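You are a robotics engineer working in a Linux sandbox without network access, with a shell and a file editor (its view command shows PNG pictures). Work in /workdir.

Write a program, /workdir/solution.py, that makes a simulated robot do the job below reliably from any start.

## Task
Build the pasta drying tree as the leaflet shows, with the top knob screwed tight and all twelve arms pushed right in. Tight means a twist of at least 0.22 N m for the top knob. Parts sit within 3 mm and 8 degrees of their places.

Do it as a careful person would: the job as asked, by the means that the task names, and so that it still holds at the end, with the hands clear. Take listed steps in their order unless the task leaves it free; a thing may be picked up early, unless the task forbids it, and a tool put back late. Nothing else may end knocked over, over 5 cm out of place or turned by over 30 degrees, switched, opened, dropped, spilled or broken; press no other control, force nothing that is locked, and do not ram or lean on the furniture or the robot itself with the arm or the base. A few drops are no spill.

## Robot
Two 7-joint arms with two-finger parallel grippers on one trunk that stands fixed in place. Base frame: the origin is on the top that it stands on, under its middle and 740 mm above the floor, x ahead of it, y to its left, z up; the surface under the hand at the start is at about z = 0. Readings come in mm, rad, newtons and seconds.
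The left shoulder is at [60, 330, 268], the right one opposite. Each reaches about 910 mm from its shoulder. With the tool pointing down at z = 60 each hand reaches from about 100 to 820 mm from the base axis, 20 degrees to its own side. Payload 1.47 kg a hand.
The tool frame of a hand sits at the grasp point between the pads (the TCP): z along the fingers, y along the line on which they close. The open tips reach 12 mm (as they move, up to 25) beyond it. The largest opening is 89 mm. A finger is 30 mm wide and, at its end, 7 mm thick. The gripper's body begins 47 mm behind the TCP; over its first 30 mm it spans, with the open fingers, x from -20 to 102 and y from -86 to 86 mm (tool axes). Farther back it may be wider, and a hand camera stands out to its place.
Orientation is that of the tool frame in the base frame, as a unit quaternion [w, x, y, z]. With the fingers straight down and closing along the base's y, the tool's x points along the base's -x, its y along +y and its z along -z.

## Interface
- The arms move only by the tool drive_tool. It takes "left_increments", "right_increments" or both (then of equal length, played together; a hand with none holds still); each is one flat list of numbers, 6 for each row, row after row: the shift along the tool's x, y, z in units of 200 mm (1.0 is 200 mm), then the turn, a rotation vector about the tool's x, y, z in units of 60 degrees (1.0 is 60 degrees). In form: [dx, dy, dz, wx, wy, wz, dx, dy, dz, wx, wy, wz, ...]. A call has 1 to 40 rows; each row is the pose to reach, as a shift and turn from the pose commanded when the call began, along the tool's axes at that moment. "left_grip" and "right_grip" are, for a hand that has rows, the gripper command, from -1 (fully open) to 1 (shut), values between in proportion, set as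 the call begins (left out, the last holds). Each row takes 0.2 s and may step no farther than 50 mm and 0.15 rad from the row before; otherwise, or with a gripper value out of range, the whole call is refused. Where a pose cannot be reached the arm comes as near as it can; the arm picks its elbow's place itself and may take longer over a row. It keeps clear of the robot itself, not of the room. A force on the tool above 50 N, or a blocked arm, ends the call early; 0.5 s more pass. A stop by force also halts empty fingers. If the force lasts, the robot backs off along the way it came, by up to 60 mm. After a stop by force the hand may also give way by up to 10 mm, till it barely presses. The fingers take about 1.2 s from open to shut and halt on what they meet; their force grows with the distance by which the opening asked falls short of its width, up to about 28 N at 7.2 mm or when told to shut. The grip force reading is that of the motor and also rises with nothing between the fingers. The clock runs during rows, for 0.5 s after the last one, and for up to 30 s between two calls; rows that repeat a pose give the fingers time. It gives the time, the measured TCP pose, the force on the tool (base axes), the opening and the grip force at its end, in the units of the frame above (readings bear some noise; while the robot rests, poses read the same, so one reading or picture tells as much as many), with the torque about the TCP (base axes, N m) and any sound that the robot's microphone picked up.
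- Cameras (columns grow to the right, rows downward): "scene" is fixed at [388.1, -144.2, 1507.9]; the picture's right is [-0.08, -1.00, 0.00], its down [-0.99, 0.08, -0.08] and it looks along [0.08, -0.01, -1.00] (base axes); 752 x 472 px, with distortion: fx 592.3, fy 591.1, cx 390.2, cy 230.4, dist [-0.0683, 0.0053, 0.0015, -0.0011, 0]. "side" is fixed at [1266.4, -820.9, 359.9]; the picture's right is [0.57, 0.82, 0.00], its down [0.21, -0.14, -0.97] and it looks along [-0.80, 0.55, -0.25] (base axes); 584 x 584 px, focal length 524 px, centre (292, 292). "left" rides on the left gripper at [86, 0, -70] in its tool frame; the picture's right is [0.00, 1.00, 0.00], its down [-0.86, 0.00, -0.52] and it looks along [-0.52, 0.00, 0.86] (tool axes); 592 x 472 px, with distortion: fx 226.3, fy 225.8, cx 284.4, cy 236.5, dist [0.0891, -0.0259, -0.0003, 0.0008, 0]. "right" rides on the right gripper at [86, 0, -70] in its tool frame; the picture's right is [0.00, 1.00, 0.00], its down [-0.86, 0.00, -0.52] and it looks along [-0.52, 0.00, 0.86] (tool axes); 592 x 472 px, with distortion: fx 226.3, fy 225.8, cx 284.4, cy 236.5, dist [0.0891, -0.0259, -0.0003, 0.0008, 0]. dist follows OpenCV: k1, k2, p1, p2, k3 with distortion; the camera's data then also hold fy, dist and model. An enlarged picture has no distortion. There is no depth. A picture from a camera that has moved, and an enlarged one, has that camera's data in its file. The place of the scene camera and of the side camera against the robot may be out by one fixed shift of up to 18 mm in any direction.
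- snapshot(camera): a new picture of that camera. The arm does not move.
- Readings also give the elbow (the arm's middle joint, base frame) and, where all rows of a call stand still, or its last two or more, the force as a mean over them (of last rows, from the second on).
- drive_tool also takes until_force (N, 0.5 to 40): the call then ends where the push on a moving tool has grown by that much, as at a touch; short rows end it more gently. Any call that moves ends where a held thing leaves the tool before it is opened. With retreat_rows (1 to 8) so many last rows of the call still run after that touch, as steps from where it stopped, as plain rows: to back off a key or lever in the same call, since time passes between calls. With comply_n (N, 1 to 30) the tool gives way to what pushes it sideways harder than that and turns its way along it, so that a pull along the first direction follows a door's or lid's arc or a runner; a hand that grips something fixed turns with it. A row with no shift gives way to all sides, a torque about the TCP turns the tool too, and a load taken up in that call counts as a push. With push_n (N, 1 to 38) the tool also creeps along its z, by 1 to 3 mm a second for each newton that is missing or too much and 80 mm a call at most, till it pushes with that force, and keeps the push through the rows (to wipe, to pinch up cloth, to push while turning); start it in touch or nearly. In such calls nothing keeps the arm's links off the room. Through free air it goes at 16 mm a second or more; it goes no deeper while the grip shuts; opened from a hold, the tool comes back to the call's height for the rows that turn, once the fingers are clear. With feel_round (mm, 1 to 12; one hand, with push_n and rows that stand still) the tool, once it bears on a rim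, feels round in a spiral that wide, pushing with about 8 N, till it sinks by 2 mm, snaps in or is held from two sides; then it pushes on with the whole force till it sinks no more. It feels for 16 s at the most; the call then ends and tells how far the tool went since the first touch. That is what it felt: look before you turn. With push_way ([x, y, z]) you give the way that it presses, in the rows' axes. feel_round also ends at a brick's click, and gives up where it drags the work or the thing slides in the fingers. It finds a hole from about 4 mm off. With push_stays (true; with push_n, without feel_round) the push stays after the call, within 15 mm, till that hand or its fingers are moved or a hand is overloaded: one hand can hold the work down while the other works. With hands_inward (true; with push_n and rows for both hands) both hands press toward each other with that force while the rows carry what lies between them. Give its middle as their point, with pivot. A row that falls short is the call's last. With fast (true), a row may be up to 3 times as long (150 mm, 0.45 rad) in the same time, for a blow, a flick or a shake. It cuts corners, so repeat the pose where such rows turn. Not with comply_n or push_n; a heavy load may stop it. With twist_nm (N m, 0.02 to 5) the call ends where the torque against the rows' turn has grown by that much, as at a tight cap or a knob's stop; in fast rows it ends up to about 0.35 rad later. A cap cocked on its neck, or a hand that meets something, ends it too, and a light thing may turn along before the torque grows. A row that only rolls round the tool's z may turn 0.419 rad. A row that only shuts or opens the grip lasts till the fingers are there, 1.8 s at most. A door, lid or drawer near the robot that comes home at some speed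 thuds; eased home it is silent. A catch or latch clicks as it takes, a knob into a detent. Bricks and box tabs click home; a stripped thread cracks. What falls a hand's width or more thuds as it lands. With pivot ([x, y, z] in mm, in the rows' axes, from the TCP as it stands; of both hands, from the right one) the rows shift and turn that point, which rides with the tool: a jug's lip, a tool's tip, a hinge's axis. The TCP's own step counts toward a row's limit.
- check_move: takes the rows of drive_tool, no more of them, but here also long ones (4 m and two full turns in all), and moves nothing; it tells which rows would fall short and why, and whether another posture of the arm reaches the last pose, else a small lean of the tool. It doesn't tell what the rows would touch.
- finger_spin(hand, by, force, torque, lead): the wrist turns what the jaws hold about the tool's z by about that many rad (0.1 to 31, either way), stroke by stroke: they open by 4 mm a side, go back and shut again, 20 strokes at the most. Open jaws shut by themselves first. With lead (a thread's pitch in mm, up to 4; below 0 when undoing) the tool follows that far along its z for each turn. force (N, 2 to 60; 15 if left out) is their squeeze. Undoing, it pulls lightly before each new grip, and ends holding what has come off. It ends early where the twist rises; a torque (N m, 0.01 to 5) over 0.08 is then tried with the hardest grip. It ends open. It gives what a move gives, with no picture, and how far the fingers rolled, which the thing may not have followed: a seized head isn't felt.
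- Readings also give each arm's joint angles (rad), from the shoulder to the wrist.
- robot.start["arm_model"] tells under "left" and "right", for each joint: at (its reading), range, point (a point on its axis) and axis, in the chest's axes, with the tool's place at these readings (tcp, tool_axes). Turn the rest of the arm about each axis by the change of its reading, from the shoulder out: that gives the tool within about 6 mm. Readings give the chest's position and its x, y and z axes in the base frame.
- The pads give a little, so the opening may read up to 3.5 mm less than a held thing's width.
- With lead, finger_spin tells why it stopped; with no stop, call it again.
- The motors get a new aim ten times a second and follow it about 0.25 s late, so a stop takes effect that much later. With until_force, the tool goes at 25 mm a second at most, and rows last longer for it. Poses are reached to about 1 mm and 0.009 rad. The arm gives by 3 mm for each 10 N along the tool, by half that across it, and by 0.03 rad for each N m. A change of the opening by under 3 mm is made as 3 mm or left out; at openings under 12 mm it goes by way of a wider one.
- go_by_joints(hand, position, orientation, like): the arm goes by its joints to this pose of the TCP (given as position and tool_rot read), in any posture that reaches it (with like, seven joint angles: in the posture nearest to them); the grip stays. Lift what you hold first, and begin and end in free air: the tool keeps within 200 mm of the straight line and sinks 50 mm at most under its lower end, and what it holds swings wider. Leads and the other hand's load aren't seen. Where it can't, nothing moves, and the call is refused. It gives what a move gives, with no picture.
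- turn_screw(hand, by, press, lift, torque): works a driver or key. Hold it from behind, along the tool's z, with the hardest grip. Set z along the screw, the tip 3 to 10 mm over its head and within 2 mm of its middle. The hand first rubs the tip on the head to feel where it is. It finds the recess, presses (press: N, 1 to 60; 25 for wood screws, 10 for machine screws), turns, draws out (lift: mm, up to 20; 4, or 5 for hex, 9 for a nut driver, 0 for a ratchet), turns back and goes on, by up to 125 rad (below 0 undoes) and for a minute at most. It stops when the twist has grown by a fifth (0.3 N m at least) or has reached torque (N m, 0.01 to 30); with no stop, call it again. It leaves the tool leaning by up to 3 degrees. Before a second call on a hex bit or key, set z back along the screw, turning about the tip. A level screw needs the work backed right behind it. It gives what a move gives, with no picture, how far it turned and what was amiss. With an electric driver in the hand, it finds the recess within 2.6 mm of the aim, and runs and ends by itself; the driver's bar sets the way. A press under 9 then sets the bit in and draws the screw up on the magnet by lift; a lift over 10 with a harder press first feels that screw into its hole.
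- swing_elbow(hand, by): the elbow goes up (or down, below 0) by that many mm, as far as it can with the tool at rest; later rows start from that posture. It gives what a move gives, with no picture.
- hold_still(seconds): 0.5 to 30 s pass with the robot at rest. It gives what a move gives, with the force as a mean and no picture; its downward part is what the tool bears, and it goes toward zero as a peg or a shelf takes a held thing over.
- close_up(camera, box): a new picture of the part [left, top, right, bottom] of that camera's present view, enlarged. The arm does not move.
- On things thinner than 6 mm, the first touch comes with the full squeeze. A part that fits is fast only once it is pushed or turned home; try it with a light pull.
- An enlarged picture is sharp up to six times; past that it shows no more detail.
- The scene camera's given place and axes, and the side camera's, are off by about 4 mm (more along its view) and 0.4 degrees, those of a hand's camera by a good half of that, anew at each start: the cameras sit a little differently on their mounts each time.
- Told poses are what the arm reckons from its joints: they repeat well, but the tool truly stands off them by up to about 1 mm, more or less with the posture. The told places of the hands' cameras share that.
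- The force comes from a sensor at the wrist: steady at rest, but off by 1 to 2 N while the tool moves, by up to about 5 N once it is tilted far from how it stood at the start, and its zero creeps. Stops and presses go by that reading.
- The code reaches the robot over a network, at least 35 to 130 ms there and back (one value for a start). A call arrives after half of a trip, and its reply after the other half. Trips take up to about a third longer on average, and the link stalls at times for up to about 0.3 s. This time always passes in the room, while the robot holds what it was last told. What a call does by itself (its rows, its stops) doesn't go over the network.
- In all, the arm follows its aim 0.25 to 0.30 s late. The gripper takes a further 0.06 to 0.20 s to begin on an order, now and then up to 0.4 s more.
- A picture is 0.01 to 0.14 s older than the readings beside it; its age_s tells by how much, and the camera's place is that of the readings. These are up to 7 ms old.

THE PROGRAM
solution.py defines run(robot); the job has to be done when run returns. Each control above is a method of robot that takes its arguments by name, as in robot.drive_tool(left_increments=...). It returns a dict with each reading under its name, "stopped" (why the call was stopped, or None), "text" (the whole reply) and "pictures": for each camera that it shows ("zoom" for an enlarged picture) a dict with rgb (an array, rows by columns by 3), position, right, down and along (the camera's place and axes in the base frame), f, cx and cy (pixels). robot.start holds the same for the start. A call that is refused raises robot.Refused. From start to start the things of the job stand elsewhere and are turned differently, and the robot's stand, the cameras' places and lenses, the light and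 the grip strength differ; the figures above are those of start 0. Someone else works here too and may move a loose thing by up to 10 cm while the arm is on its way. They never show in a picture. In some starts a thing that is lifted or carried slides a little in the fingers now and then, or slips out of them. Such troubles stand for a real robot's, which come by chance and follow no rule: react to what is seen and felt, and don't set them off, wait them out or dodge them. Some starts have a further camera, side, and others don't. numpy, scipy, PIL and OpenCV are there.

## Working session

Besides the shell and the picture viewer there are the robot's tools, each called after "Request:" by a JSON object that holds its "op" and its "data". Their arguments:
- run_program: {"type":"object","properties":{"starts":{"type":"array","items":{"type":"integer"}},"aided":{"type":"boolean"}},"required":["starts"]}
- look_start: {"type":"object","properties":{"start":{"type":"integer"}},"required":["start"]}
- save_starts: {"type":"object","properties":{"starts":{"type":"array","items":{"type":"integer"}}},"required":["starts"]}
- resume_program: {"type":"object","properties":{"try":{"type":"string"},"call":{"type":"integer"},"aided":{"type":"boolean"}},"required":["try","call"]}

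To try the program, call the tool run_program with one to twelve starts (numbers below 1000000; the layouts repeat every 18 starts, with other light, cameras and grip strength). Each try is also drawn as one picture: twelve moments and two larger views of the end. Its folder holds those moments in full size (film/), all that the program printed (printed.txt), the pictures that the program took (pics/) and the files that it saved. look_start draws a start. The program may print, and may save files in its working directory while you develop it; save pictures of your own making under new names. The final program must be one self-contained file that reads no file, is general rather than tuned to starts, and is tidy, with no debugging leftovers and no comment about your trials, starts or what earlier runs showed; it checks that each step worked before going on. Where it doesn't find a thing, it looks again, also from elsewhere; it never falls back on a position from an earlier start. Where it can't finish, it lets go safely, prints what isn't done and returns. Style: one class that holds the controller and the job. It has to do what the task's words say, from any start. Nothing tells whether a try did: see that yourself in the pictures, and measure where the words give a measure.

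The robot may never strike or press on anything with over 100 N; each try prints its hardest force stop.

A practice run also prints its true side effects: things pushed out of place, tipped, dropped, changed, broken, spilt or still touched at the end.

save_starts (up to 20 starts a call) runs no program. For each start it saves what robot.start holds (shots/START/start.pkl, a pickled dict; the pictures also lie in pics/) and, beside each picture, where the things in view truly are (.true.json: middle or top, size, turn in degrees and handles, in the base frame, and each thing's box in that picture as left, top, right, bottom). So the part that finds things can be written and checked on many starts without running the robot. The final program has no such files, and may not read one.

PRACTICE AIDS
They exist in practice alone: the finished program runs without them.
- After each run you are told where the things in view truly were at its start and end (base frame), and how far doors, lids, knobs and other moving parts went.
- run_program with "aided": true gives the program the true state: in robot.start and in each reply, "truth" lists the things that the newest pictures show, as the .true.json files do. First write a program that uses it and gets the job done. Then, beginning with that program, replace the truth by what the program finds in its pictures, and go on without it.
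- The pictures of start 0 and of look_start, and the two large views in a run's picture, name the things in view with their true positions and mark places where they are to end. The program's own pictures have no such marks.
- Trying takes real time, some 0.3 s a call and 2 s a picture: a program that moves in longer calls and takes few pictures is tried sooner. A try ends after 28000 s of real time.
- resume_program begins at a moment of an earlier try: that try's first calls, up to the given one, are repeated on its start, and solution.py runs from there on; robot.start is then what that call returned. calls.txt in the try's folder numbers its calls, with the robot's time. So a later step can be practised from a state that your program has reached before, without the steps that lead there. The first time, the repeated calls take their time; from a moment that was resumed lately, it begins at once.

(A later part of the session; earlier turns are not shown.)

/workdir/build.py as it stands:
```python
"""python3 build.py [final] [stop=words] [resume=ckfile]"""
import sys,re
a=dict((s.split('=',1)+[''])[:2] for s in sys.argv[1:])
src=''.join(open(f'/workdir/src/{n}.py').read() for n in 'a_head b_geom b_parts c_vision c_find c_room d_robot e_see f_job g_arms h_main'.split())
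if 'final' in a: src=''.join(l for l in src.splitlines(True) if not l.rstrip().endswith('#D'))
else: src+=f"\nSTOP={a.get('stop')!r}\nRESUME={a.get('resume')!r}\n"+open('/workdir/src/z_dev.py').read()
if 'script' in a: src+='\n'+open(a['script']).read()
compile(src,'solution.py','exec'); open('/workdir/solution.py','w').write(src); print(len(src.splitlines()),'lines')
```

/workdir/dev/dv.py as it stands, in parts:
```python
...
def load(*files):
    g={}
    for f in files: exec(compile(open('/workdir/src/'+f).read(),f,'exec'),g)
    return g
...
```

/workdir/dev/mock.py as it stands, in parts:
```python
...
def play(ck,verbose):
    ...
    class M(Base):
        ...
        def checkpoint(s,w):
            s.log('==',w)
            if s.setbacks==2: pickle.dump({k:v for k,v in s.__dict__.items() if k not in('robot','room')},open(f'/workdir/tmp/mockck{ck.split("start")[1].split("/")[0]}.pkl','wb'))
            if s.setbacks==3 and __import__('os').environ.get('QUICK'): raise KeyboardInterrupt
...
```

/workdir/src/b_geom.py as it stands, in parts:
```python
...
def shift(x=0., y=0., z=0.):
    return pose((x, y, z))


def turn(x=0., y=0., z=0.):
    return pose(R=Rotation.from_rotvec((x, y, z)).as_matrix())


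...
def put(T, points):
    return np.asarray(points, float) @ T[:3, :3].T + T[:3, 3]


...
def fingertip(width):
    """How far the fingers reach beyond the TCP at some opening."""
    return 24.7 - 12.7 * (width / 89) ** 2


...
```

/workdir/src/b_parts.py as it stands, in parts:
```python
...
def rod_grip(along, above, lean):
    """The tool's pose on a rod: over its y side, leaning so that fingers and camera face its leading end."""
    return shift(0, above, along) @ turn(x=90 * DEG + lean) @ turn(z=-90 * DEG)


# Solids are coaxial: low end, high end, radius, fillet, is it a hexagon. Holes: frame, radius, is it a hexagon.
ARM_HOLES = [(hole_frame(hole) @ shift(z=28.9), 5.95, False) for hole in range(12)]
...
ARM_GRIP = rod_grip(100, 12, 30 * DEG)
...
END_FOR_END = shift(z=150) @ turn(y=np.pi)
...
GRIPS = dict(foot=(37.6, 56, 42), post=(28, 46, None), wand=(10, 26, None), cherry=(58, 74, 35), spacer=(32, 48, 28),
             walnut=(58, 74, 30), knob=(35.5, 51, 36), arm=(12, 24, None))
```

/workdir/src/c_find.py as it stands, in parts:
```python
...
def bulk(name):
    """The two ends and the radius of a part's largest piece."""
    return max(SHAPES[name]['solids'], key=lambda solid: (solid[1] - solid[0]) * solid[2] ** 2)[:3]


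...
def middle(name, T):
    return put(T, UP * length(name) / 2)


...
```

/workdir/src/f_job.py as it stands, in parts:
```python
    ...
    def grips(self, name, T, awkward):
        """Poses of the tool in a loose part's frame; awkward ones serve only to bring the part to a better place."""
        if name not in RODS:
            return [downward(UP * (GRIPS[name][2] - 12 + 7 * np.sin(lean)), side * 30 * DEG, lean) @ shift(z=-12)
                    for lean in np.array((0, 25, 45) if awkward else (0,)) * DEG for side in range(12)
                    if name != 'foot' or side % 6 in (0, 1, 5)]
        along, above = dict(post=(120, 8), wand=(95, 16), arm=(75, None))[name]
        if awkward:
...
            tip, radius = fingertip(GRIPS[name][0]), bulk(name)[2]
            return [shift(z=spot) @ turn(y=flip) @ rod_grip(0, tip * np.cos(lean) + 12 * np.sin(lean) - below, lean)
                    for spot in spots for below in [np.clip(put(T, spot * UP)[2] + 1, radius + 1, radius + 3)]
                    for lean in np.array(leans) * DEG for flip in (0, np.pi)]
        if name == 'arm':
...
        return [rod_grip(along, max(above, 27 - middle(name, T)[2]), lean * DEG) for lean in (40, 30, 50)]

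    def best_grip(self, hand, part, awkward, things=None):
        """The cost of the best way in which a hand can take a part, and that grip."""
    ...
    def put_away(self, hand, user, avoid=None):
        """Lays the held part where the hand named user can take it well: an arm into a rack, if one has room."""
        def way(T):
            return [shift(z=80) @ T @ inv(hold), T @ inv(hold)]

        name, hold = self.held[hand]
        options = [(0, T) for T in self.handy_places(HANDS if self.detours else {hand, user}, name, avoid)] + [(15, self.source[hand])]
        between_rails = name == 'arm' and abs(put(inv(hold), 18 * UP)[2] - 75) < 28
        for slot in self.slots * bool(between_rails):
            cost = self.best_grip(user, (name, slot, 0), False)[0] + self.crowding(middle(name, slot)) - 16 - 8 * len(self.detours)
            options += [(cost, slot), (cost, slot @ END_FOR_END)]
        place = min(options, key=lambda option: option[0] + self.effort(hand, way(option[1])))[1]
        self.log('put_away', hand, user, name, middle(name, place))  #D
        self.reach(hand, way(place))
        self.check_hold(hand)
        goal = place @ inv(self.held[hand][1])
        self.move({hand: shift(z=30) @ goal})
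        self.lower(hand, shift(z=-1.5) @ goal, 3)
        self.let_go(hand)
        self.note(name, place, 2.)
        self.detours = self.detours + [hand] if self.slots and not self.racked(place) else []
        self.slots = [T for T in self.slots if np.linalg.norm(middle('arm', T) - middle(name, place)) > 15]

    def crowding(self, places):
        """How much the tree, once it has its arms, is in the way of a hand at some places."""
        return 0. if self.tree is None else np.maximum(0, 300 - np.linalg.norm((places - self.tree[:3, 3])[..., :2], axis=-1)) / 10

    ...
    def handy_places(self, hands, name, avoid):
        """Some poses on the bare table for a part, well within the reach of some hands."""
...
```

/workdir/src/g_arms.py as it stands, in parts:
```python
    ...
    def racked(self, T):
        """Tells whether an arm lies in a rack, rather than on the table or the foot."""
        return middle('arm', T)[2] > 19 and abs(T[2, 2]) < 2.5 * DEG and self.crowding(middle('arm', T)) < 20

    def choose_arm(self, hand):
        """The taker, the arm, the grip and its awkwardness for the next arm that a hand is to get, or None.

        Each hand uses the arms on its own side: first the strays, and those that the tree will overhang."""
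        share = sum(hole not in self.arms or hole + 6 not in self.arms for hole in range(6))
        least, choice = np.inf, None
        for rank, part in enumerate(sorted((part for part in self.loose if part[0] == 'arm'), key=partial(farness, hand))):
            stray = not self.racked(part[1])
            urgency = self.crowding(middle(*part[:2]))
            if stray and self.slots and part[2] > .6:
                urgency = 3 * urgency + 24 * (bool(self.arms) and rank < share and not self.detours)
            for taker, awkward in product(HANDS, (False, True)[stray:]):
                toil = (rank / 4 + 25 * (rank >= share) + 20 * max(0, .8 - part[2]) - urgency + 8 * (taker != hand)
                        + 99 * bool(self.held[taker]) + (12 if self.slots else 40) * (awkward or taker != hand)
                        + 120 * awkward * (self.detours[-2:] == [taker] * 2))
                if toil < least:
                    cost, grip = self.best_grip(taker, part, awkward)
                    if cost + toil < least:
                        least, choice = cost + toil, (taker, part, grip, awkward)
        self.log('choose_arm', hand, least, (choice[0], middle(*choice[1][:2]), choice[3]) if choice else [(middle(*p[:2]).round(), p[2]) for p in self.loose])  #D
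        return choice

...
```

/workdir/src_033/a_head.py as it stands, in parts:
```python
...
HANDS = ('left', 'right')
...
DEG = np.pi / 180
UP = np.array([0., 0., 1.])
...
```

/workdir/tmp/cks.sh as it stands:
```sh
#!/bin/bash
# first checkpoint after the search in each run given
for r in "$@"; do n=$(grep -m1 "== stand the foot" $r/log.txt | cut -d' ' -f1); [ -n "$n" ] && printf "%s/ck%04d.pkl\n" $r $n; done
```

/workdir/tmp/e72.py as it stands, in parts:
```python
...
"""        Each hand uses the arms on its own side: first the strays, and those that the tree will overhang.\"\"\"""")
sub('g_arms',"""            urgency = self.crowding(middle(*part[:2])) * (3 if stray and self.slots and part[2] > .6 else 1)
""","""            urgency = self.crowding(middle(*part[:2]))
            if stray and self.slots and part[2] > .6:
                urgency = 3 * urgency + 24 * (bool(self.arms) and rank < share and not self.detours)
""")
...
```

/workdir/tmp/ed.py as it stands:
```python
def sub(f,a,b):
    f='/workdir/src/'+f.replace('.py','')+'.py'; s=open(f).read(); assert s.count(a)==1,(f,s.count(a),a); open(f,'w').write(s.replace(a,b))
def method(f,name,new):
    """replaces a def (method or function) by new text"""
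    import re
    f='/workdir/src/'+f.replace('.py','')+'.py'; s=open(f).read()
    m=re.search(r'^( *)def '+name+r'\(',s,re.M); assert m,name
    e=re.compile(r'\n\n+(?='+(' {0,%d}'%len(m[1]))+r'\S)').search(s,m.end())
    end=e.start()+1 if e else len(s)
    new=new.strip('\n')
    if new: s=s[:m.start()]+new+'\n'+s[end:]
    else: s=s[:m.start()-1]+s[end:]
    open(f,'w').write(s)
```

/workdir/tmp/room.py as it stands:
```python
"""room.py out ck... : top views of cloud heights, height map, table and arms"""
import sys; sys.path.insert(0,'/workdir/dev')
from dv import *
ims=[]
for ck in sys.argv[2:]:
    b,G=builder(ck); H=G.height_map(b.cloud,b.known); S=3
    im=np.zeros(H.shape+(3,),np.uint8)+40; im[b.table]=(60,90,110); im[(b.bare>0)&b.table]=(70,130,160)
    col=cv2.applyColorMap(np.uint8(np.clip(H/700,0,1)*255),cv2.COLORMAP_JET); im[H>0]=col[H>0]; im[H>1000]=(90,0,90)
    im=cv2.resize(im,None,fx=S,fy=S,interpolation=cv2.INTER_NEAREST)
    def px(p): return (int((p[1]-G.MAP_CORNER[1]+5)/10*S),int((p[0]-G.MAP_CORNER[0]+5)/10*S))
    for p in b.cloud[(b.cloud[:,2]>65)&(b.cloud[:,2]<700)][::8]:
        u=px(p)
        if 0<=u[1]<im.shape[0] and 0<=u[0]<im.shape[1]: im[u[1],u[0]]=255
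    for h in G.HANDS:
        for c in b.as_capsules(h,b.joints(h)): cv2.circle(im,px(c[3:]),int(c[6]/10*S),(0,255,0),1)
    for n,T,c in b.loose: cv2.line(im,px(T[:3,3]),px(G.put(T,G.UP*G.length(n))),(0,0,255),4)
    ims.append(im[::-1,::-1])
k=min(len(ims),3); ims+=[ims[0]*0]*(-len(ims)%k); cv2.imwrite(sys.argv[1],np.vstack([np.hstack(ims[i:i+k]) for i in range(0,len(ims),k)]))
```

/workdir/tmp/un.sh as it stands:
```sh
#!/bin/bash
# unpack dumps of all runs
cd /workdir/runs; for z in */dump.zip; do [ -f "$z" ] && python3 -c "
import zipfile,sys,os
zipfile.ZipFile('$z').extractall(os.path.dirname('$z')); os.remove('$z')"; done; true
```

```bash
cd /workdir; cat > tmp/e74.py <<'E'
import sys; sys.path.insert(0,'/workdir/tmp')
from ed import *
sub('f_job',"""        along, above = dict(post=(120, 8), wand=(95, 16), arm=(75, None))[name]
        if awkward:
            spots, leans = ((75, 123, 27, 138, 12), (0, 25, 45, 58)) if name == 'arm' else ((along,), (0, 25, 45))
            tip, radius = fingertip(GRIPS[name][0]), bulk(name)[2]
            return [shift(z=spot) @ turn(y=flip) @ rod_grip(0, tip * np.cos(lean) + 12 * np.sin(lean) - below, lean)
                    for spot in spots for below in [np.clip(put(T, spot * UP)[2] + 1, radius + 1, radius + 3)]
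                    for lean in np.array(leans) * DEG for flip in (0, np.pi)]
        if name == 'arm':
            return [ARM_GRIP, END_FOR_END @ ARM_GRIP]
""","""        along, above = dict(post=(120, 8), wand=(95, 16), arm=(75, None))[name]
        if awkward:
            spots, leans = ((75, 123, 27, 138, 12), (0, 25, 45, 58)) if name == 'arm' else ((along,), (0, 25, 45))
            return [table_grip(name, T, spot, lean * DEG, flip) for spot in spots for lean in leans for flip in (0, np.pi)]
        if name == 'arm':
            return ([ARM_GRIP, END_FOR_END @ ARM_GRIP] if self.racked(T)
                    else [table_grip(name, T, 75 + 25 * np.cos(flip), 30 * DEG, flip) for flip in (0, np.pi)])
""")
sub('b_parts',"""# Solids are coaxial""",'''def table_grip(name, T, spot, lean, flip):
    """The tool's pose on a rod that lies low, at some spot along it, with the fingertips just off what it lies on."""
    below = np.clip(put(T, spot * UP)[2] + 1, bulk(name)[2] + 1, bulk(name)[2] + 3)
    above = fingertip(GRIPS[name][0]) * np.cos(lean) + 12 * np.sin(lean) - below
    return shift(z=spot) @ turn(y=flip) @ rod_grip(0, above, lean)


# Solids are coaxial''')
sub('g_arms',"""            urgency = self.crowding(middle(*part[:2]))
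            if stray and self.slots and part[2] > .6:
                urgency = 3 * urgency + 24 * (bool(self.arms) and rank < share and not self.detours)
            for taker, awkward in product(HANDS, (False, True)[stray:]):
""","""            urgency = self.crowding(middle(*part[:2])) * (3 if stray and self.slots and part[2] > .6 else 1)
            urgency += 10 * stray  #D
            for taker, awkward in product(HANDS, (False, True)):
""")
sub('g_arms',"""        Each hand uses the arms on its own side: first the strays, and those that the tree will overhang.\"\"\"""",
"""        Each hand uses the arms on its own side, and first those that the tree will overhang.\"\"\"""")
sub('f_job',"""        options = [(0, T) for T in self.handy_places(HANDS if self.detours else {hand, user}, name, avoid)] + [(15, self.source[hand])]
""","""        options = [(0, T) for T in self.handy_places(HANDS if self.detours else {hand, user}, name, avoid)] + [(15, self.source[hand])]
        options = [(cost + min(self.best_grip(user, (name, T, 0), False)[0], 20), T) for cost, T in options]
""")
E
python3 tmp/e74.py
export OMP_NUM_THREADS=1 OPENBLAS_NUM_THREADS=1; tmp/cks.sh runs/033_start{110,111,109,113} runs/032_start{92,95,106,107} | QUICK=1 xargs -P2 -n1 timeout 270 python3 dev/mock.py; grep -h steer tmp/mock{110,111,92,95,106,107}.txt
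```

```text
111 layout 3 site [ 380. -230.] calls 561 moved 3 turns 4 noroute 0 cpu 22 | The tree is built.
109 layout 1 site [410. 280.] calls 637 moved 4 turns 5 noroute 0 cpu 18 | The tree is built.
110 layout 2 site [170. -20.] calls 690 moved 5 turns 6 noroute 2 cpu 61 | The tree is built.
113 layout 5 site [ 390. -280.] calls 595 moved 4 turns 5 noroute 0 cpu 26 | The tree is built.
92 layout 2 site [170. -30.] calls 645 moved 4 turns 6 noroute 0 cpu 26 | The tree is built.
95 layout 5 site [ 420. -240.] calls 626 moved 4 turns 4 noroute 0 cpu 34 | The tree is built.
106 layout 16 site [ 390. -270.] calls 548 moved 2 turns 4 noroute 0 cpu 19 | The tree is built.
107 layout 17 site [ 380. -240.] calls 591 moved 4 turns 4 noroute 2 cpu 40 | The tree is built.
240 steer right -57.1 36.5 [-1.68 -0.19  1.33  1.98  0.5   1.64 -2.55] [-1.78 -0.28  1.38  1.98  0.56  1.69 -2.61]
242 steer right -35.2 46.8 [-2.46 -0.38  1.89  1.73  0.58  1.78 -2.73] [-2.44 -0.4   1.86  1.73  0.6   1.79 -2.75]
250 steer right -52.8 40.8 [-1.7  -0.33  1.32  2.06  0.43  1.31 -2.63] [-1.72 -0.36  1.33  2.06  0.45  1.32 -2.65]
260 steer right -26.3 29.9 [-1.77 -0.32  1.2   1.93  0.65  1.75 -2.44] [-1.79 -0.33  1.2   1.93  0.65  1.75 -2.44]
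271 steer right -66.1 26.1 [-1.7  -0.34  1.18  2.06  0.68  1.64 -2.46] [-1.8  -0.44  1.23  2.05  0.74  1.7  -2.52]
280 steer right -27.2 23.8 [-1.74 -0.47  1.22  2.12  0.56  1.34 -2.51] [-1.79 -0.53  1.24  2.12  0.6   1.37 -2.55]
533 steer right -61.0 31.6 [-1.77 -0.29  1.26  1.88  0.62  1.76 -2.43] [-1.84 -0.35  1.29  1.87  0.66  1.8  -2.48]
535 steer right -44.9 32.6 [-2.47 -0.32  1.81  1.67  0.6   1.84 -2.54] [-2.47 -0.33  1.79  1.67  0.61  1.84 -2.55]
543 steer right -61.1 44.8 [-1.74 -0.37  1.24  1.96  0.45  1.44 -2.48] [-1.8  -0.44  1.26  1.95  0.51  1.47 -2.54]
613 steer right -61.1 31.6 [ 1.37  0.29 -1.88  1.88  0.62  1.76 -2.43] [ 1.31  0.35 -1.85  1.87  0.66  1.8  -2.48]
615 steer right -44.9 32.6 [ 0.67  0.32 -1.33  1.67  0.6   1.84 -2.54] [ 0.68  0.33 -1.35  1.67  0.61  1.84 -2.55]
623 steer right -61.1 44.8 [ 1.4   0.37 -1.9   1.96  0.45  1.44 -2.48] [ 1.34  0.44 -1.88  1.95  0.51  1.47 -2.54]
250 steer right -15.6 54.1 [-1.83 -0.52  1.22  2.13  0.58  1.38 -2.68] [-1.84 -0.53  1.22  2.12  0.59  1.38 -2.69]
413 steer right -44.5 31.7 [-1.77 -0.48  1.13  2.02  0.51  1.48 -2.63] [-1.86 -0.57  1.16  2.01  0.59  1.53 -2.7 ]
56 steer right -16.9 60.9 [-2.22 -0.31  2.13  2.48  0.52  0.55  0.21] [-2.15 -0.35  2.06  2.48  0.59  0.58  0.16]
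453 steer right -30.2 38.2 [ 0.58  0.45 -1.22  1.52  0.6   1.96 -2.77] [ 0.59  0.46 -1.24  1.52  0.62  1.97 -2.78]
```

```bash
cd /workdir; rm -rf src_034; cp -r src src_034; python3 build.py; python3 -m pyflakes solution.py 2>/dev/null | head
```

```text
2296 lines
```

Request:
{"op": "run_program", "data": {"starts": [127,128,129,131]}}

```text
start 127: the program ran to its end; ended at 976 s after 630 calls; force stops 0; side effects: pt arm6 on the floor; picture: runs/034_start127/film.png
truly, at the start (base frame, mm): marble foot middle [229.0, -217.0, 22.0], turned -177.0 degrees; beech post middle [413.0, -304.0, 30.0], turned -4.0 degrees; noodle wand middle [359.0, -318.0, 21.0], turned -4.0 degrees; beech spacer middle [317.0, -45.0, 10.0], turned 163.0 degrees; cherry hub middle [122.0, -450.0, 14.0], turned -153.0 degrees; drying arm middle [465.0, -550.0, 22.0], turned 92.0 degrees; drying arm middle [429.0, -551.0, 22.0], turned 92.0 degrees; drying arm middle [392.0, -552.0, 22.0], turned 92.0 degrees; drying arm middle [356.0, -554.0, 22.0], turned 92.0 degrees; drying arm middle [320.0, -555.0, 22.0], turned 92.0 degrees; drying arm middle [283.0, -513.0, 22.0], turned 92.0 degrees; walnut hub middle [210.0, -658.0, 14.0], turned -162.0 degrees; drying arm middle [477.0, -22.0, 6.0], turned -94.0 degrees; drying arm middle [410.0, 65.0, 22.0], turned 90.0 degrees; drying arm middle [372.0, 65.0, 22.0], turned 90.0 degrees; drying arm middle [336.0, 65.0, 22.0], turned 90.0 degrees
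truly, at the end (base frame, mm): marble foot middle [410.0, 279.0, 22.0], turned -117.0 degrees; beech post middle [413.0, -304.0, 30.0], turned -4.0 degrees; noodle wand middle [359.0, -318.0, 21.0], turned -4.0 degrees; beech spacer middle [317.0, -45.0, 10.0], turned 163.0 degrees; cherry hub middle [122.0, -450.0, 14.0], turned -153.0 degrees; drying arm middle [465.0, -550.0, 22.0], turned 92.0 degrees; drying arm middle [429.0, -551.0, 22.0], turned 92.0 degrees; drying arm middle [392.0, -552.0, 22.0], turned 92.0 degrees; drying arm middle [356.0, -554.0, 22.0], turned 92.0 degrees; drying arm middle [320.0, -555.0, 22.0], turned 92.0 degrees; drying arm middle [283.0, -513.0, 22.0], turned 92.0 degrees; walnut hub middle [210.0, -658.0, 14.0], turned -162.0 degrees; drying arm middle [365.0, 580.0, -734.0], turned -19.0 degrees; drying arm middle [410.0, 65.0, 22.0], turned 90.0 degrees; drying arm middle [372.0, 65.0, 22.0], turned 90.0 degrees; drying arm middle [336.0, 65.0, 22.0], turned 90.0 degrees
Could not fit the post: the post is nowhere to be seen
Could not fit the post: the post is nowhere to be seen
Could not fit the post: the post is nowhere to be seen
Could not fit the post: the post is nowhere to be seen
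Could not fit the post: the post is nowhere to be seen
Could not fit the post: the post is nowhere to be seen
Could not fit the post: the post is nowhere to be seen
Could not fit the post: the post is nowhere to be seen
Could not fit the post: the post is nowhere to be seen
Not done: fit the post; fit the wand; fit the cherry; fit the spacer; fit the walnut; fit the knob; screw the knob tight; push in 12 arms

start 128: the program ran to its end; ended at 1893 s after 1332 calls; force stops 0; side effects: none; picture: runs/034_start128/film.png
truly, at the start (base frame, mm): marble foot middle [11.0, -164.0, 22.0], turned 92.0 degrees; beech post middle [266.0, -191.0, 30.0], turned -24.0 degrees; noodle wand middle [211.0, -185.0, 21.0], turned -24.0 degrees; beech spacer middle [-118.0, -41.0, 10.0], turned 116.0 degrees; cherry hub middle [252.0, -416.0, 14.0], turned -83.0 degrees; drying arm middle [311.0, -676.0, 6.0], turned 83.0 degrees; drying arm middle [270.0, -566.0, 22.0], turned 72.0 degrees; drying arm middle [235.0, -555.0, 22.0], turned 72.0 degrees; drying arm middle [201.0, -544.0, 22.0], turned 72.0 degrees; drying arm middle [166.0, -533.0, 22.0], turned 72.0 degrees; drying arm middle [84.0, -493.0, 10.0], turned 141.0 degrees; walnut hub middle [47.0, -593.0, 14.0], turned -88.0 degrees; drying arm middle [316.0, 135.0, 22.0], turned 83.0 degrees; drying arm middle [280.0, 139.0, 22.0], turned 83.0 degrees; drying arm middle [243.0, 144.0, 22.0], turned 83.0 degrees; drying arm middle [208.0, 148.0, 22.0], turned 83.0 degrees
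truly, at the end (base frame, mm): marble foot middle [168.0, -16.0, 22.0], turned 161.0 degrees; beech post middle [168.0, -16.0, 157.0], turned -138.0 degrees; noodle wand middle [127.0, 31.0, 108.0], turned -87.0 degrees; beech spacer middle [167.0, -16.0, 247.0], turned 130.0 degrees; cherry hub middle [168.0, -16.0, 223.0], turned -18.0 degrees; drying arm middle [233.0, 42.0, 221.0], turned 42.0 degrees; drying arm middle [84.0, 11.0, 222.0], turned -18.0 degrees; drying arm middle [138.0, -99.0, 271.0], turned -110.0 degrees; drying arm middle [81.0, -32.0, 270.0], turned -169.0 degrees; drying arm middle [225.0, -84.0, 270.0], turned 130.0 degrees; drying arm middle [150.0, 70.0, 221.0], turned -78.0 degrees; walnut hub middle [168.0, -16.0, 271.0], turned -20.0 degrees; drying arm middle [110.0, 50.0, 271.0], turned 130.0 degrees; drying arm middle [185.0, -103.0, 221.0], turned -78.0 degrees; drying arm middle [102.0, -75.0, 221.0], turned -138.0 degrees; drying arm middle [254.0, 0.0, 270.0], turned 11.0 degrees
Could not stand the foot: no good place for the tree is known
Could not stand the foot: the left hand did not get hold of the arm
Could not stand the foot: the left hand did not get hold of the arm
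Could not stand the foot: the left hand did not get hold of the arm
Could not fit the spacer: the right arm met something
The tree is built.

start 129: the program ran to its end; ended at 1616 s after 1193 calls; force stops 0; side effects: none; picture: runs/034_start129/film.png
truly, at the start (base frame, mm): marble foot middle [367.0, -272.0, 22.0], turned -1.0 degrees; beech post middle [550.0, -91.0, 30.0], turned 34.0 degrees; noodle wand middle [515.0, -135.0, 21.0], turned 34.0 degrees; beech spacer middle [125.0, -25.0, 10.0], turned -156.0 degrees; cherry hub middle [532.0, -390.0, 14.0], turned -140.0 degrees; drying arm middle [833.0, -288.0, 10.0], turned 145.0 degrees; drying arm middle [762.0, -297.0, 22.0], turned 123.0 degrees; drying arm middle [731.0, -317.0, 22.0], turned 123.0 degrees; drying arm middle [701.0, -337.0, 22.0], turned 123.0 degrees; drying arm middle [670.0, -356.0, 22.0], turned 123.0 degrees; drying arm middle [640.0, -376.0, 22.0], turned 123.0 degrees; walnut hub middle [619.0, -522.0, 14.0], turned 2.0 degrees; drying arm middle [406.0, 121.0, 22.0], turned 133.0 degrees; drying arm middle [380.0, 97.0, 22.0], turned 133.0 degrees; drying arm middle [352.0, 72.0, 22.0], turned 133.0 degrees; drying arm middle [326.0, 47.0, 22.0], turned 133.0 degrees
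truly, at the end (base frame, mm): marble foot middle [366.0, -271.0, 22.0], turned 164.0 degrees; beech post middle [366.0, -271.0, 157.0], turned 44.0 degrees; noodle wand middle [323.0, -226.0, 108.0], turned -80.0 degrees; beech spacer middle [365.0, -270.0, 247.0], turned -68.0 degrees; cherry hub middle [366.0, -271.0, 223.0], turned -13.0 degrees; drying arm middle [452.0, -293.0, 220.0], turned 165.0 degrees; drying arm middle [426.0, -206.0, 221.0], turned 47.0 degrees; drying arm middle [386.0, -185.0, 270.0], turned 77.0 degrees; drying arm middle [450.0, -245.0, 269.0], turned 17.0 degrees; drying arm middle [430.0, -331.0, 270.0], turned -43.0 degrees; drying arm middle [279.0, -253.0, 220.0], turned -11.0 degrees; walnut hub middle [366.0, -271.0, 271.0], turned 107.0 degrees; drying arm middle [391.0, -355.0, 221.0], turned -73.0 degrees; drying arm middle [305.0, -335.0, 222.0], turned -133.0 degrees; drying arm middle [345.0, -356.0, 270.0], turned -103.0 degrees; drying arm middle [281.0, -296.0, 271.0], turned -163.0 degrees
Could not bring far parts nearer: the right hand did not get hold of the arm
Could not bring far parts nearer: the right hand did not get hold of the arm
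Could not push in 12 arms: the arm is not in the right hand as it should be
Could not push in 12 arms: the hands found no way to the tree
Could not push in 12 arms: an arm did not go into its hole
The tree is built.

start 131: the program ran to its end; ended at 1034 s after 701 calls; force stops 0; side effects: none; picture: runs/034_start131/film.png
truly, at the start (base frame, mm): marble foot middle [337.0, -345.0, 22.0], turned -139.0 degrees; beech post middle [539.0, -73.0, 30.0], turned 45.0 degrees; noodle wand middle [514.0, -123.0, 21.0], turned 45.0 degrees; beech spacer middle [416.0, -237.0, 10.0], turned -53.0 degrees; cherry hub middle [551.0, -269.0, 14.0], turned 58.0 degrees; drying arm middle [785.0, -297.0, 22.0], turned 135.0 degrees; drying arm middle [760.0, -322.0, 22.0], turned 135.0 degrees; drying arm middle [734.0, -348.0, 22.0], turned 135.0 degrees; drying arm middle [708.0, -374.0, 22.0], turned 135.0 degrees; drying arm middle [683.0, -399.0, 22.0], turned 135.0 degrees; drying arm middle [657.0, -425.0, 22.0], turned 135.0 degrees; walnut hub middle [594.0, -567.0, 14.0], turned 34.0 degrees; drying arm middle [326.0, 202.0, 6.0], turned -23.0 degrees; drying arm middle [314.0, 123.0, 22.0], turned 135.0 degrees; drying arm middle [288.0, 97.0, 22.0], turned 135.0 degrees; drying arm middle [263.0, 72.0, 22.0], turned 135.0 degrees
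truly, at the end (base frame, mm): marble foot middle [431.0, -340.0, 22.0], turned -139.0 degrees; beech post middle [539.0, -73.0, 30.0], turned 45.0 degrees; noodle wand middle [514.0, -123.0, 21.0], turned 45.0 degrees; beech spacer middle [381.0, -50.0, 10.0], turned -6.0 degrees; cherry hub middle [551.0, -269.0, 14.0], turned 58.0 degrees; drying arm middle [785.0, -297.0, 22.0], turned 135.0 degrees; drying arm middle [760.0, -322.0, 22.0], turned 135.0 degrees; drying arm middle [734.0, -348.0, 22.0], turned 135.0 degrees; drying arm middle [708.0, -374.0, 22.0], turned 135.0 degrees; drying arm middle [683.0, -399.0, 22.0], turned 135.0 degrees; drying arm middle [657.0, -425.0, 22.0], turned 135.0 degrees; walnut hub middle [594.0, -567.0, 14.0], turned 34.0 degrees; drying arm middle [124.0, 82.0, 6.0], turned -85.0 degrees; drying arm middle [314.0, 123.0, 22.0], turned 135.0 degrees; drying arm middle [288.0, 97.0, 22.0], turned 135.0 degrees; drying arm middle [263.0, 72.0, 22.0], turned 135.0 degrees
Could not bring far parts nearer: the right hand did not get hold of the arm
Could not fit the post: the post is nowhere to be seen
Could not fit the post: the post is nowhere to be seen
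Could not fit the post: the post is nowhere to be seen
Could not fit the post: the post is nowhere to be seen
Could not fit the post: the post is nowhere to be seen
Could not fit the post: the post is nowhere to be seen
Could not fit the post: the post is nowhere to be seen
Could not fit the post: the post is nowhere to be seen
Could not fit the post: the post is nowhere to be seen
Not done: fit the post; fit the wand; fit the cherry; fit the spacer; fit the walnut; fit the knob; screw the knob tight; push in 12 arms
```

```bash
cd /workdir; bash tmp/un.sh >/dev/null 2>&1; head -60 runs/034_start127/log.txt | cut -c1-260; echo; head -60 runs/034_start131/log.txt | cut -c1-260
```

```text
0 0 == look for the parts cpu 1 real 0 mem 109
2 2 calibrate left [-0.58  0.55 -0.97] [1.]
3 2 calibrate right [0.77 2.85 0.94] [1.]
9 7 glance [160. -60.   0.] left 0.61
15 12   found [('foot', 0.99), ('wand', 0.77), ('wand', 0.85), ('spacer', 0.79), ('knob', 1.0), ('arm', 1.87), ('arm', 1.81), ('arm', 1.86), ('arm', 1.83), ('arm', 0.3), ('arm', 0.84), ('arm', 0.22), ('arm', 0.76), ('arm', 0.74), ('arm', 0.74)]
15 12 glance [ 330. -550.    0.] right 0.44
21 24   found [('foot', 0.86), ('cherry', 0.84), ('wand', 0.78), ('walnut', 0.93), ('arm', 1.86), ('arm', 0.98), ('arm', 1.83), ('arm', 1.83), ('arm', 1.81), ('arm', 0.8), ('arm', 1.81), ('arm', 0.16), ('arm', 0.23)]
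21 24   takes arm True None [('left', 13.4), ('right', 2.6)]
26 36 measure arm [ 283.66 -513.57   22.  ] [92.3  0. ] [0.87, 0.7] (0.9, 20.5, 0.6) True
26 36   takes arm True None [('left', 1.7), ('right', 0.8)]
30 43 measure arm [211.48  50.84   6.  ] [71.76  0.  ] [0.58, 0.96] (0.97, 6.6, 0.7) True
30 43   takes arm True None [('left', 4.5), ('right', 0.6)]
34 48 measure arm [ 425.26 -373.69   22.  ] [85.83  0.  ] [0.2, 0.15] (0.13, 22.8, -0.0) False
34 48   takes arm True None [('left', 8.5), ('right', 8.4)]
38 55 measure arm [373.85  20.95  22.  ] [-0.49  0.  ] [0.19, 0.13] (0.18, 22.7, -0.2) False
38 55   takes arm True None [('left', 1.3), ('right', 0.9)]
43 61 measure arm [477.33 -21.83   6.  ] [85.81  0.  ] [0.07, 0.88] (0.88, 7.3, 1.2) True
43 61 glance [ 410. -340.    0.] right 1.02
51 70   found [('foot', 0.91), ('cherry', 0.77), ('wand', 0.89), ('walnut', 0.86), ('spacer', 0.92), ('arm', 1.0), ('arm', 1.85), ('arm', 1.88), ('arm', 1.86), ('arm', 1.87), ('arm', 1.85)]
51 70 glance [340.  60.   0.] right 0.21
56 81   found [('spacer', 0.88), ('knob', 1.0), ('arm', 1.82), ('arm', 1.84), ('arm', 0.99), ('arm', 1.81), ('arm', 0.2)]
56 81 glance [-150.    0.    0.] right 4.32
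63 93   found [('spacer', 0.69), ('knob', 0.82)]
63 93 glance [ 130. -850.    0.] right 1.05
70 104   found [('walnut', 0.87), ('arm', 1.81), ('arm', 1.73), ('arm', 1.81), ('arm', 0.91), ('arm', 1.77)]
70 104 glance [ 420. -390.    0.] right 0.63
76 115   found [('foot', 0.91), ('cherry', 0.69), ('wand', 0.77), ('walnut', 0.82), ('arm', 0.99), ('arm', 1.87), ('arm', 1.82), ('arm', 1.85), ('arm', 1.85), ('arm', 1.83), ('arm', 0.74)]
76 115 glance [110. 550.   0.] left 0.29
81 124   found [('wand', 0.74), ('wand', 0.78)]
81 124 glance [330.  60.   0.] right 0.42
87 133   found [('spacer', 0.85), ('knob', 1.0), ('arm', 1.86), ('arm', 1.83), ('arm', 0.84), ('arm', 1.81)]
87 133 glance [-180.  140.    0.] right 3.16
93 143   found [('arm', 0.75)]
93 143 loose [('arm', [211.0, 51.0, 6.0], 2.0), ('arm', [284.0, -514.0, 22.0], 2.0), ('arm', [300.0, 65.0, 22.0], 1.86), ('arm', [320.0, -554.0, 22.0], 1.82), ('arm', [334.0, 64.0, 22.0], 1.84), ('arm', [356.0, -552.0, 22.0], 1.84), ('arm', [373.0, 66.0, 22.0]
93 143 == stand the foot cpu 48 real 197 mem 350
93 143 site [410. 280.   0.] 6.56 4.33 100.0
93 143 site [390. 250.   0.] 11.21 5.33 110.0
93 143 site [370. 280.   0.] 8.72 5.85 100.0
93 143   takes foot True {'left': 0.7316743932340295, 'right': 3.0862324888847694} [('left', 4.6), ('right', 7.5)]
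99 158 measure foot [ 227.99 -216.48   22.  ] [152.71   0.  ] [0.94] False True
102 165 take left foot [-0.63 -0.17 -1.  ] 34.8
114 192 measure foot [409.33 279.22  22.  ] [-147.41    0.  ] [0.89] False True
114 192 == bring far parts nearer cpu 52 real 255 mem 350
114 192   takes arm True None [('left', 1.2), ('right', 1.2)]
114 192   takes arm True None [('left', 1.2), ('right', 1.2)]
119 200 measure arm [476.65 -22.11   4.08] [86.02  0.52] [0.55, 0.72, 0.83] (0.83, 4.1, 0.5) True
121 204   ! drive_tool stopped in row 13 (left hand): the force on the tool changed by as much as was asked
123 207 take left arm [ 0.49  0.01 -4.96] 12.0
125 210 put_away left left arm [360. 580.   6.]
128 214   hold left arm 0.62 0.88 [-0.16  0.2  -2.14 -0.11  1.34 -0.  ] tip [ 0.34  0.24 -3.89] SLID
131 220   ! drive_tool heard: thud
132 222 == fit the post cpu 53 real 288 mem 350
132 222 glance [440. 810.   0.] left 1.42
138 230   found []
138 230 glance [-180. -460.    0.] right 2.19
144 238   found [('cherry', 0.56), ('walnut', 0.75)]
144 238 glance [450. 410.   0.] left 0.25
149 244   found [('arm', 0.93), ('arm', 0.94)]
149 244 glance [-50. 760.   0.] left 0.25
154 253   found []

0 0 == look for the parts cpu 1 real 0 mem 109
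2 2 calibrate left [ 3.   -0.32  1.11] [0.99]
3 2 calibrate right [-1.25 -1.27  7.52] [1.]
9 7 glance [300. -40.   0.] left 0.99
16 15   found [('wand', 0.87), ('spacer', 0.83), ('knob', 1.0), ('arm', 1.85), ('arm', 1.85), ('arm', 1.85), ('arm', 1.81), ('arm', 0.3), ('arm', 0.85), ('arm', 0.79)]
16 15 glance [ 610. -330.    0.] right 1.25
23 26   found [('cherry', 0.75), ('wand', 0.88), ('post', 0.8), ('post', 0.71), ('walnut', 0.78), ('spacer', 0.89), ('arm', 1.83), ('arm', 1.87), ('arm', 1.83), ('arm', 1.88), ('arm', 1.77)]
23 26   takes arm True None [('left', 1.3), ('right', 3.0)]
28 37 measure arm [155.65 -49.26   6.  ] [46.84  0.  ] [0.58, 0.94] (0.96, 3.8, 0.8) True
28 37   takes arm True None [('left', 2.0), ('right', 1.8)]
36 49 measure arm [325.25 201.83   3.84] [156.91   0.49] [0.19, 0.84, 0.98] (0.98, 3.8, 0.5) True
36 49   takes arm True None [('left', 8.2), ('right', 8.0)]
39 52 measure arm [494.86 -33.6   22.  ] [135.64   0.  ] [0.62, 0.17] (0.66, 21.3, 0.2) True
39 52 glance [-90.  60.   0.] left 3.51
46 58   found [('knob', 0.82), ('arm', 0.86), ('arm', 0.19)]
46 58 glance [ 630. -820.    0.] right 2.7
52 70   found [('walnut', 0.86)]
52 70 glance [ 140. -500.    0.] right 1.42
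58 77   found [('foot', 0.91)]
58 77 glance [-70. -50.   0.] left 4.94
66 87   found [('knob', 1.0), ('arm', 0.88), ('arm', 0.31), ('arm', 0.32)]
66 87 glance [200. 370.   0.] left 0.51
71 94   found [('arm', 1.86), ('arm', 1.85), ('arm', 1.83), ('arm', 1.85), ('arm', 0.91)]
71 94 glance [-140.  420.    0.] left 0.92
78 106   found [('wand', 0.62)]
78 106 glance [-30. -40.   0.] right 3.22
85 115   found [('knob', 0.88), ('arm', 1.78), ('arm', 1.73), ('arm', 1.75), ('arm', 0.85), ('arm', 0.19)]
85 115 glance [ 750. -220.    0.] right 1.97
92 124   found [('cherry', 0.87), ('wand', 0.75), ('spacer', 0.85), ('arm', 1.88), ('arm', 1.9), ('arm', 1.9), ('arm', 1.87), ('arm', 1.82), ('arm', 1.89), ('arm', 0.22), ('arm', 0.31)]
92 124 loose [('arm', [156.0, -49.0, 6.0], 2.0), ('arm', [237.0, 48.0, 22.0], 1.84), ('arm', [262.0, 75.0, 22.0], 1.84), ('arm', [287.0, 101.0, 22.0], 1.84), ('arm', [317.0, 122.0, 22.0], 1.8), ('arm', [325.0, 202.0, 4.0], 2.0), ('arm', [495.0, -34.0, 22.0], 2
92 124 == stand the foot cpu 39 real 176 mem 347
92 124 site [ 380. -250.    0.] 6.33 4.53 155.56
92 124 site [ 400. -280.    0.] 5.59 4.29 162.79
92 124   takes spacer True {'left': 8.874409762645254, 'right': -8.874409762645254} [('left', 12.5), ('right', -7.8)]
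97 136 measure spacer [ 416.21 -236.97    9.7 ] [0.07 0.  ] [0.91] False True
100 143 take right spacer [-0.16  0.33 -0.2 ] 31.1
102 145 put_away right right spacer [380. -50.  10.]
105 150   hold right spacer 0.97 0.97 [-0.15  0.24 -0.12  0.08  0.12 -0.  ] tip [-0.09  0.2  -0.12] SLID
107 155   ! drive_tool stopped in row 11 (right hand): the force on the tool changed by as much as was asked
109 158 glance [ 400. -280.    0.] right 1.11
116 166   found [('foot', 0.98), ('cherry', 0.91), ('wand', 0.82), ('walnut', 0.69), ('spacer', 0.82), ('knob', 0.9), ('arm', 1.84), ('arm', 1.77), ('arm', 1.9), ('arm', 1.81), ('arm', 1.86), ('arm', 0.21), ('arm', 0.27), ('arm', 1.75)]
116 166 == stand the foot cpu 47 real 224 mem 351
116 166 site [ 384.22 -375.71    0.  ] 6.79 0.18 99.0
116 166 site [ 430. -340.    0.] 4.68 2.73 100.0
116 166   takes foot True {'left': inf, 'right': 0.549609365508018} [('left', inf), ('right', 3.7)]
121 177 measure foot [ 384.44 -376.     22.  ] [-170.26    0.  ] [0.86] False True
124 184 take right foot [ 0.21 -0.17  0.1 ] 40.3
133 202 measure foot [ 430.72 -340.12   22.  ] [-170.17    0.  ] [0.9] False True
133 202 == bring far parts nearer cpu 48 real 261 mem 351
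133 202   takes arm True None [('left', 3.0), ('right', 1.7)]
133 202   takes arm True None [('left', 3.0), ('right', 1.7)]
138 210 measure arm [326.86 201.46   6.  ] [156.87   0.  ] [0.5, 0.84] (0.9, 5.2, 0.2) True
140 213   ! drive_tool stopped in row 6 (right hand): the force on the tool changed by as much as was asked
141 214 take right arm [ -0.28  -0.06 -24.33] 24.1
Could not bring far parts nearer: the right hand did not get hold of the arm
143 216 == bring far parts nearer cpu 49 real 275 mem 351
143 216   takes arm True None [('left', 7.3), ('right', 6.8)]
143 216   takes arm True None [('left', 7.3), ('right', 6.8)]
149 226 measure arm [325.11 202.04   6.  ] [156.98   0.  ] [0.11, 0.86] (0.87, 6.7, 2.3) True
152 232 take right arm [-0.39  0.81 -1.53] 11.5
```

```bash
cd /workdir; cat > tmp/t63.py <<'E'
import sys; sys.path.insert(0,'/workdir/dev')
from dv import *
ims=[]
for r,ns in (('034_start127',(21,51,76,81)),('034_start131',(16,23,92,116))):
    for n in ns:
        p=pickle.load(open(f'/workdir/runs/{r}/pic{n:04d}.pkl','rb')); ims.append(cv2.resize(p['rgb'][...,::-1],(500,400)))
cv2.imwrite('/workdir/tmp/m.png',np.vstack([np.hstack(ims[:4]),np.hstack(ims[4:])]))
E
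python3 tmp/t63.py; python3 tmp/room.py tmp/room3.png runs/034_start127/ck0114.pkl runs/034_start131/ck0133.pkl
```

```text
(no output)
```

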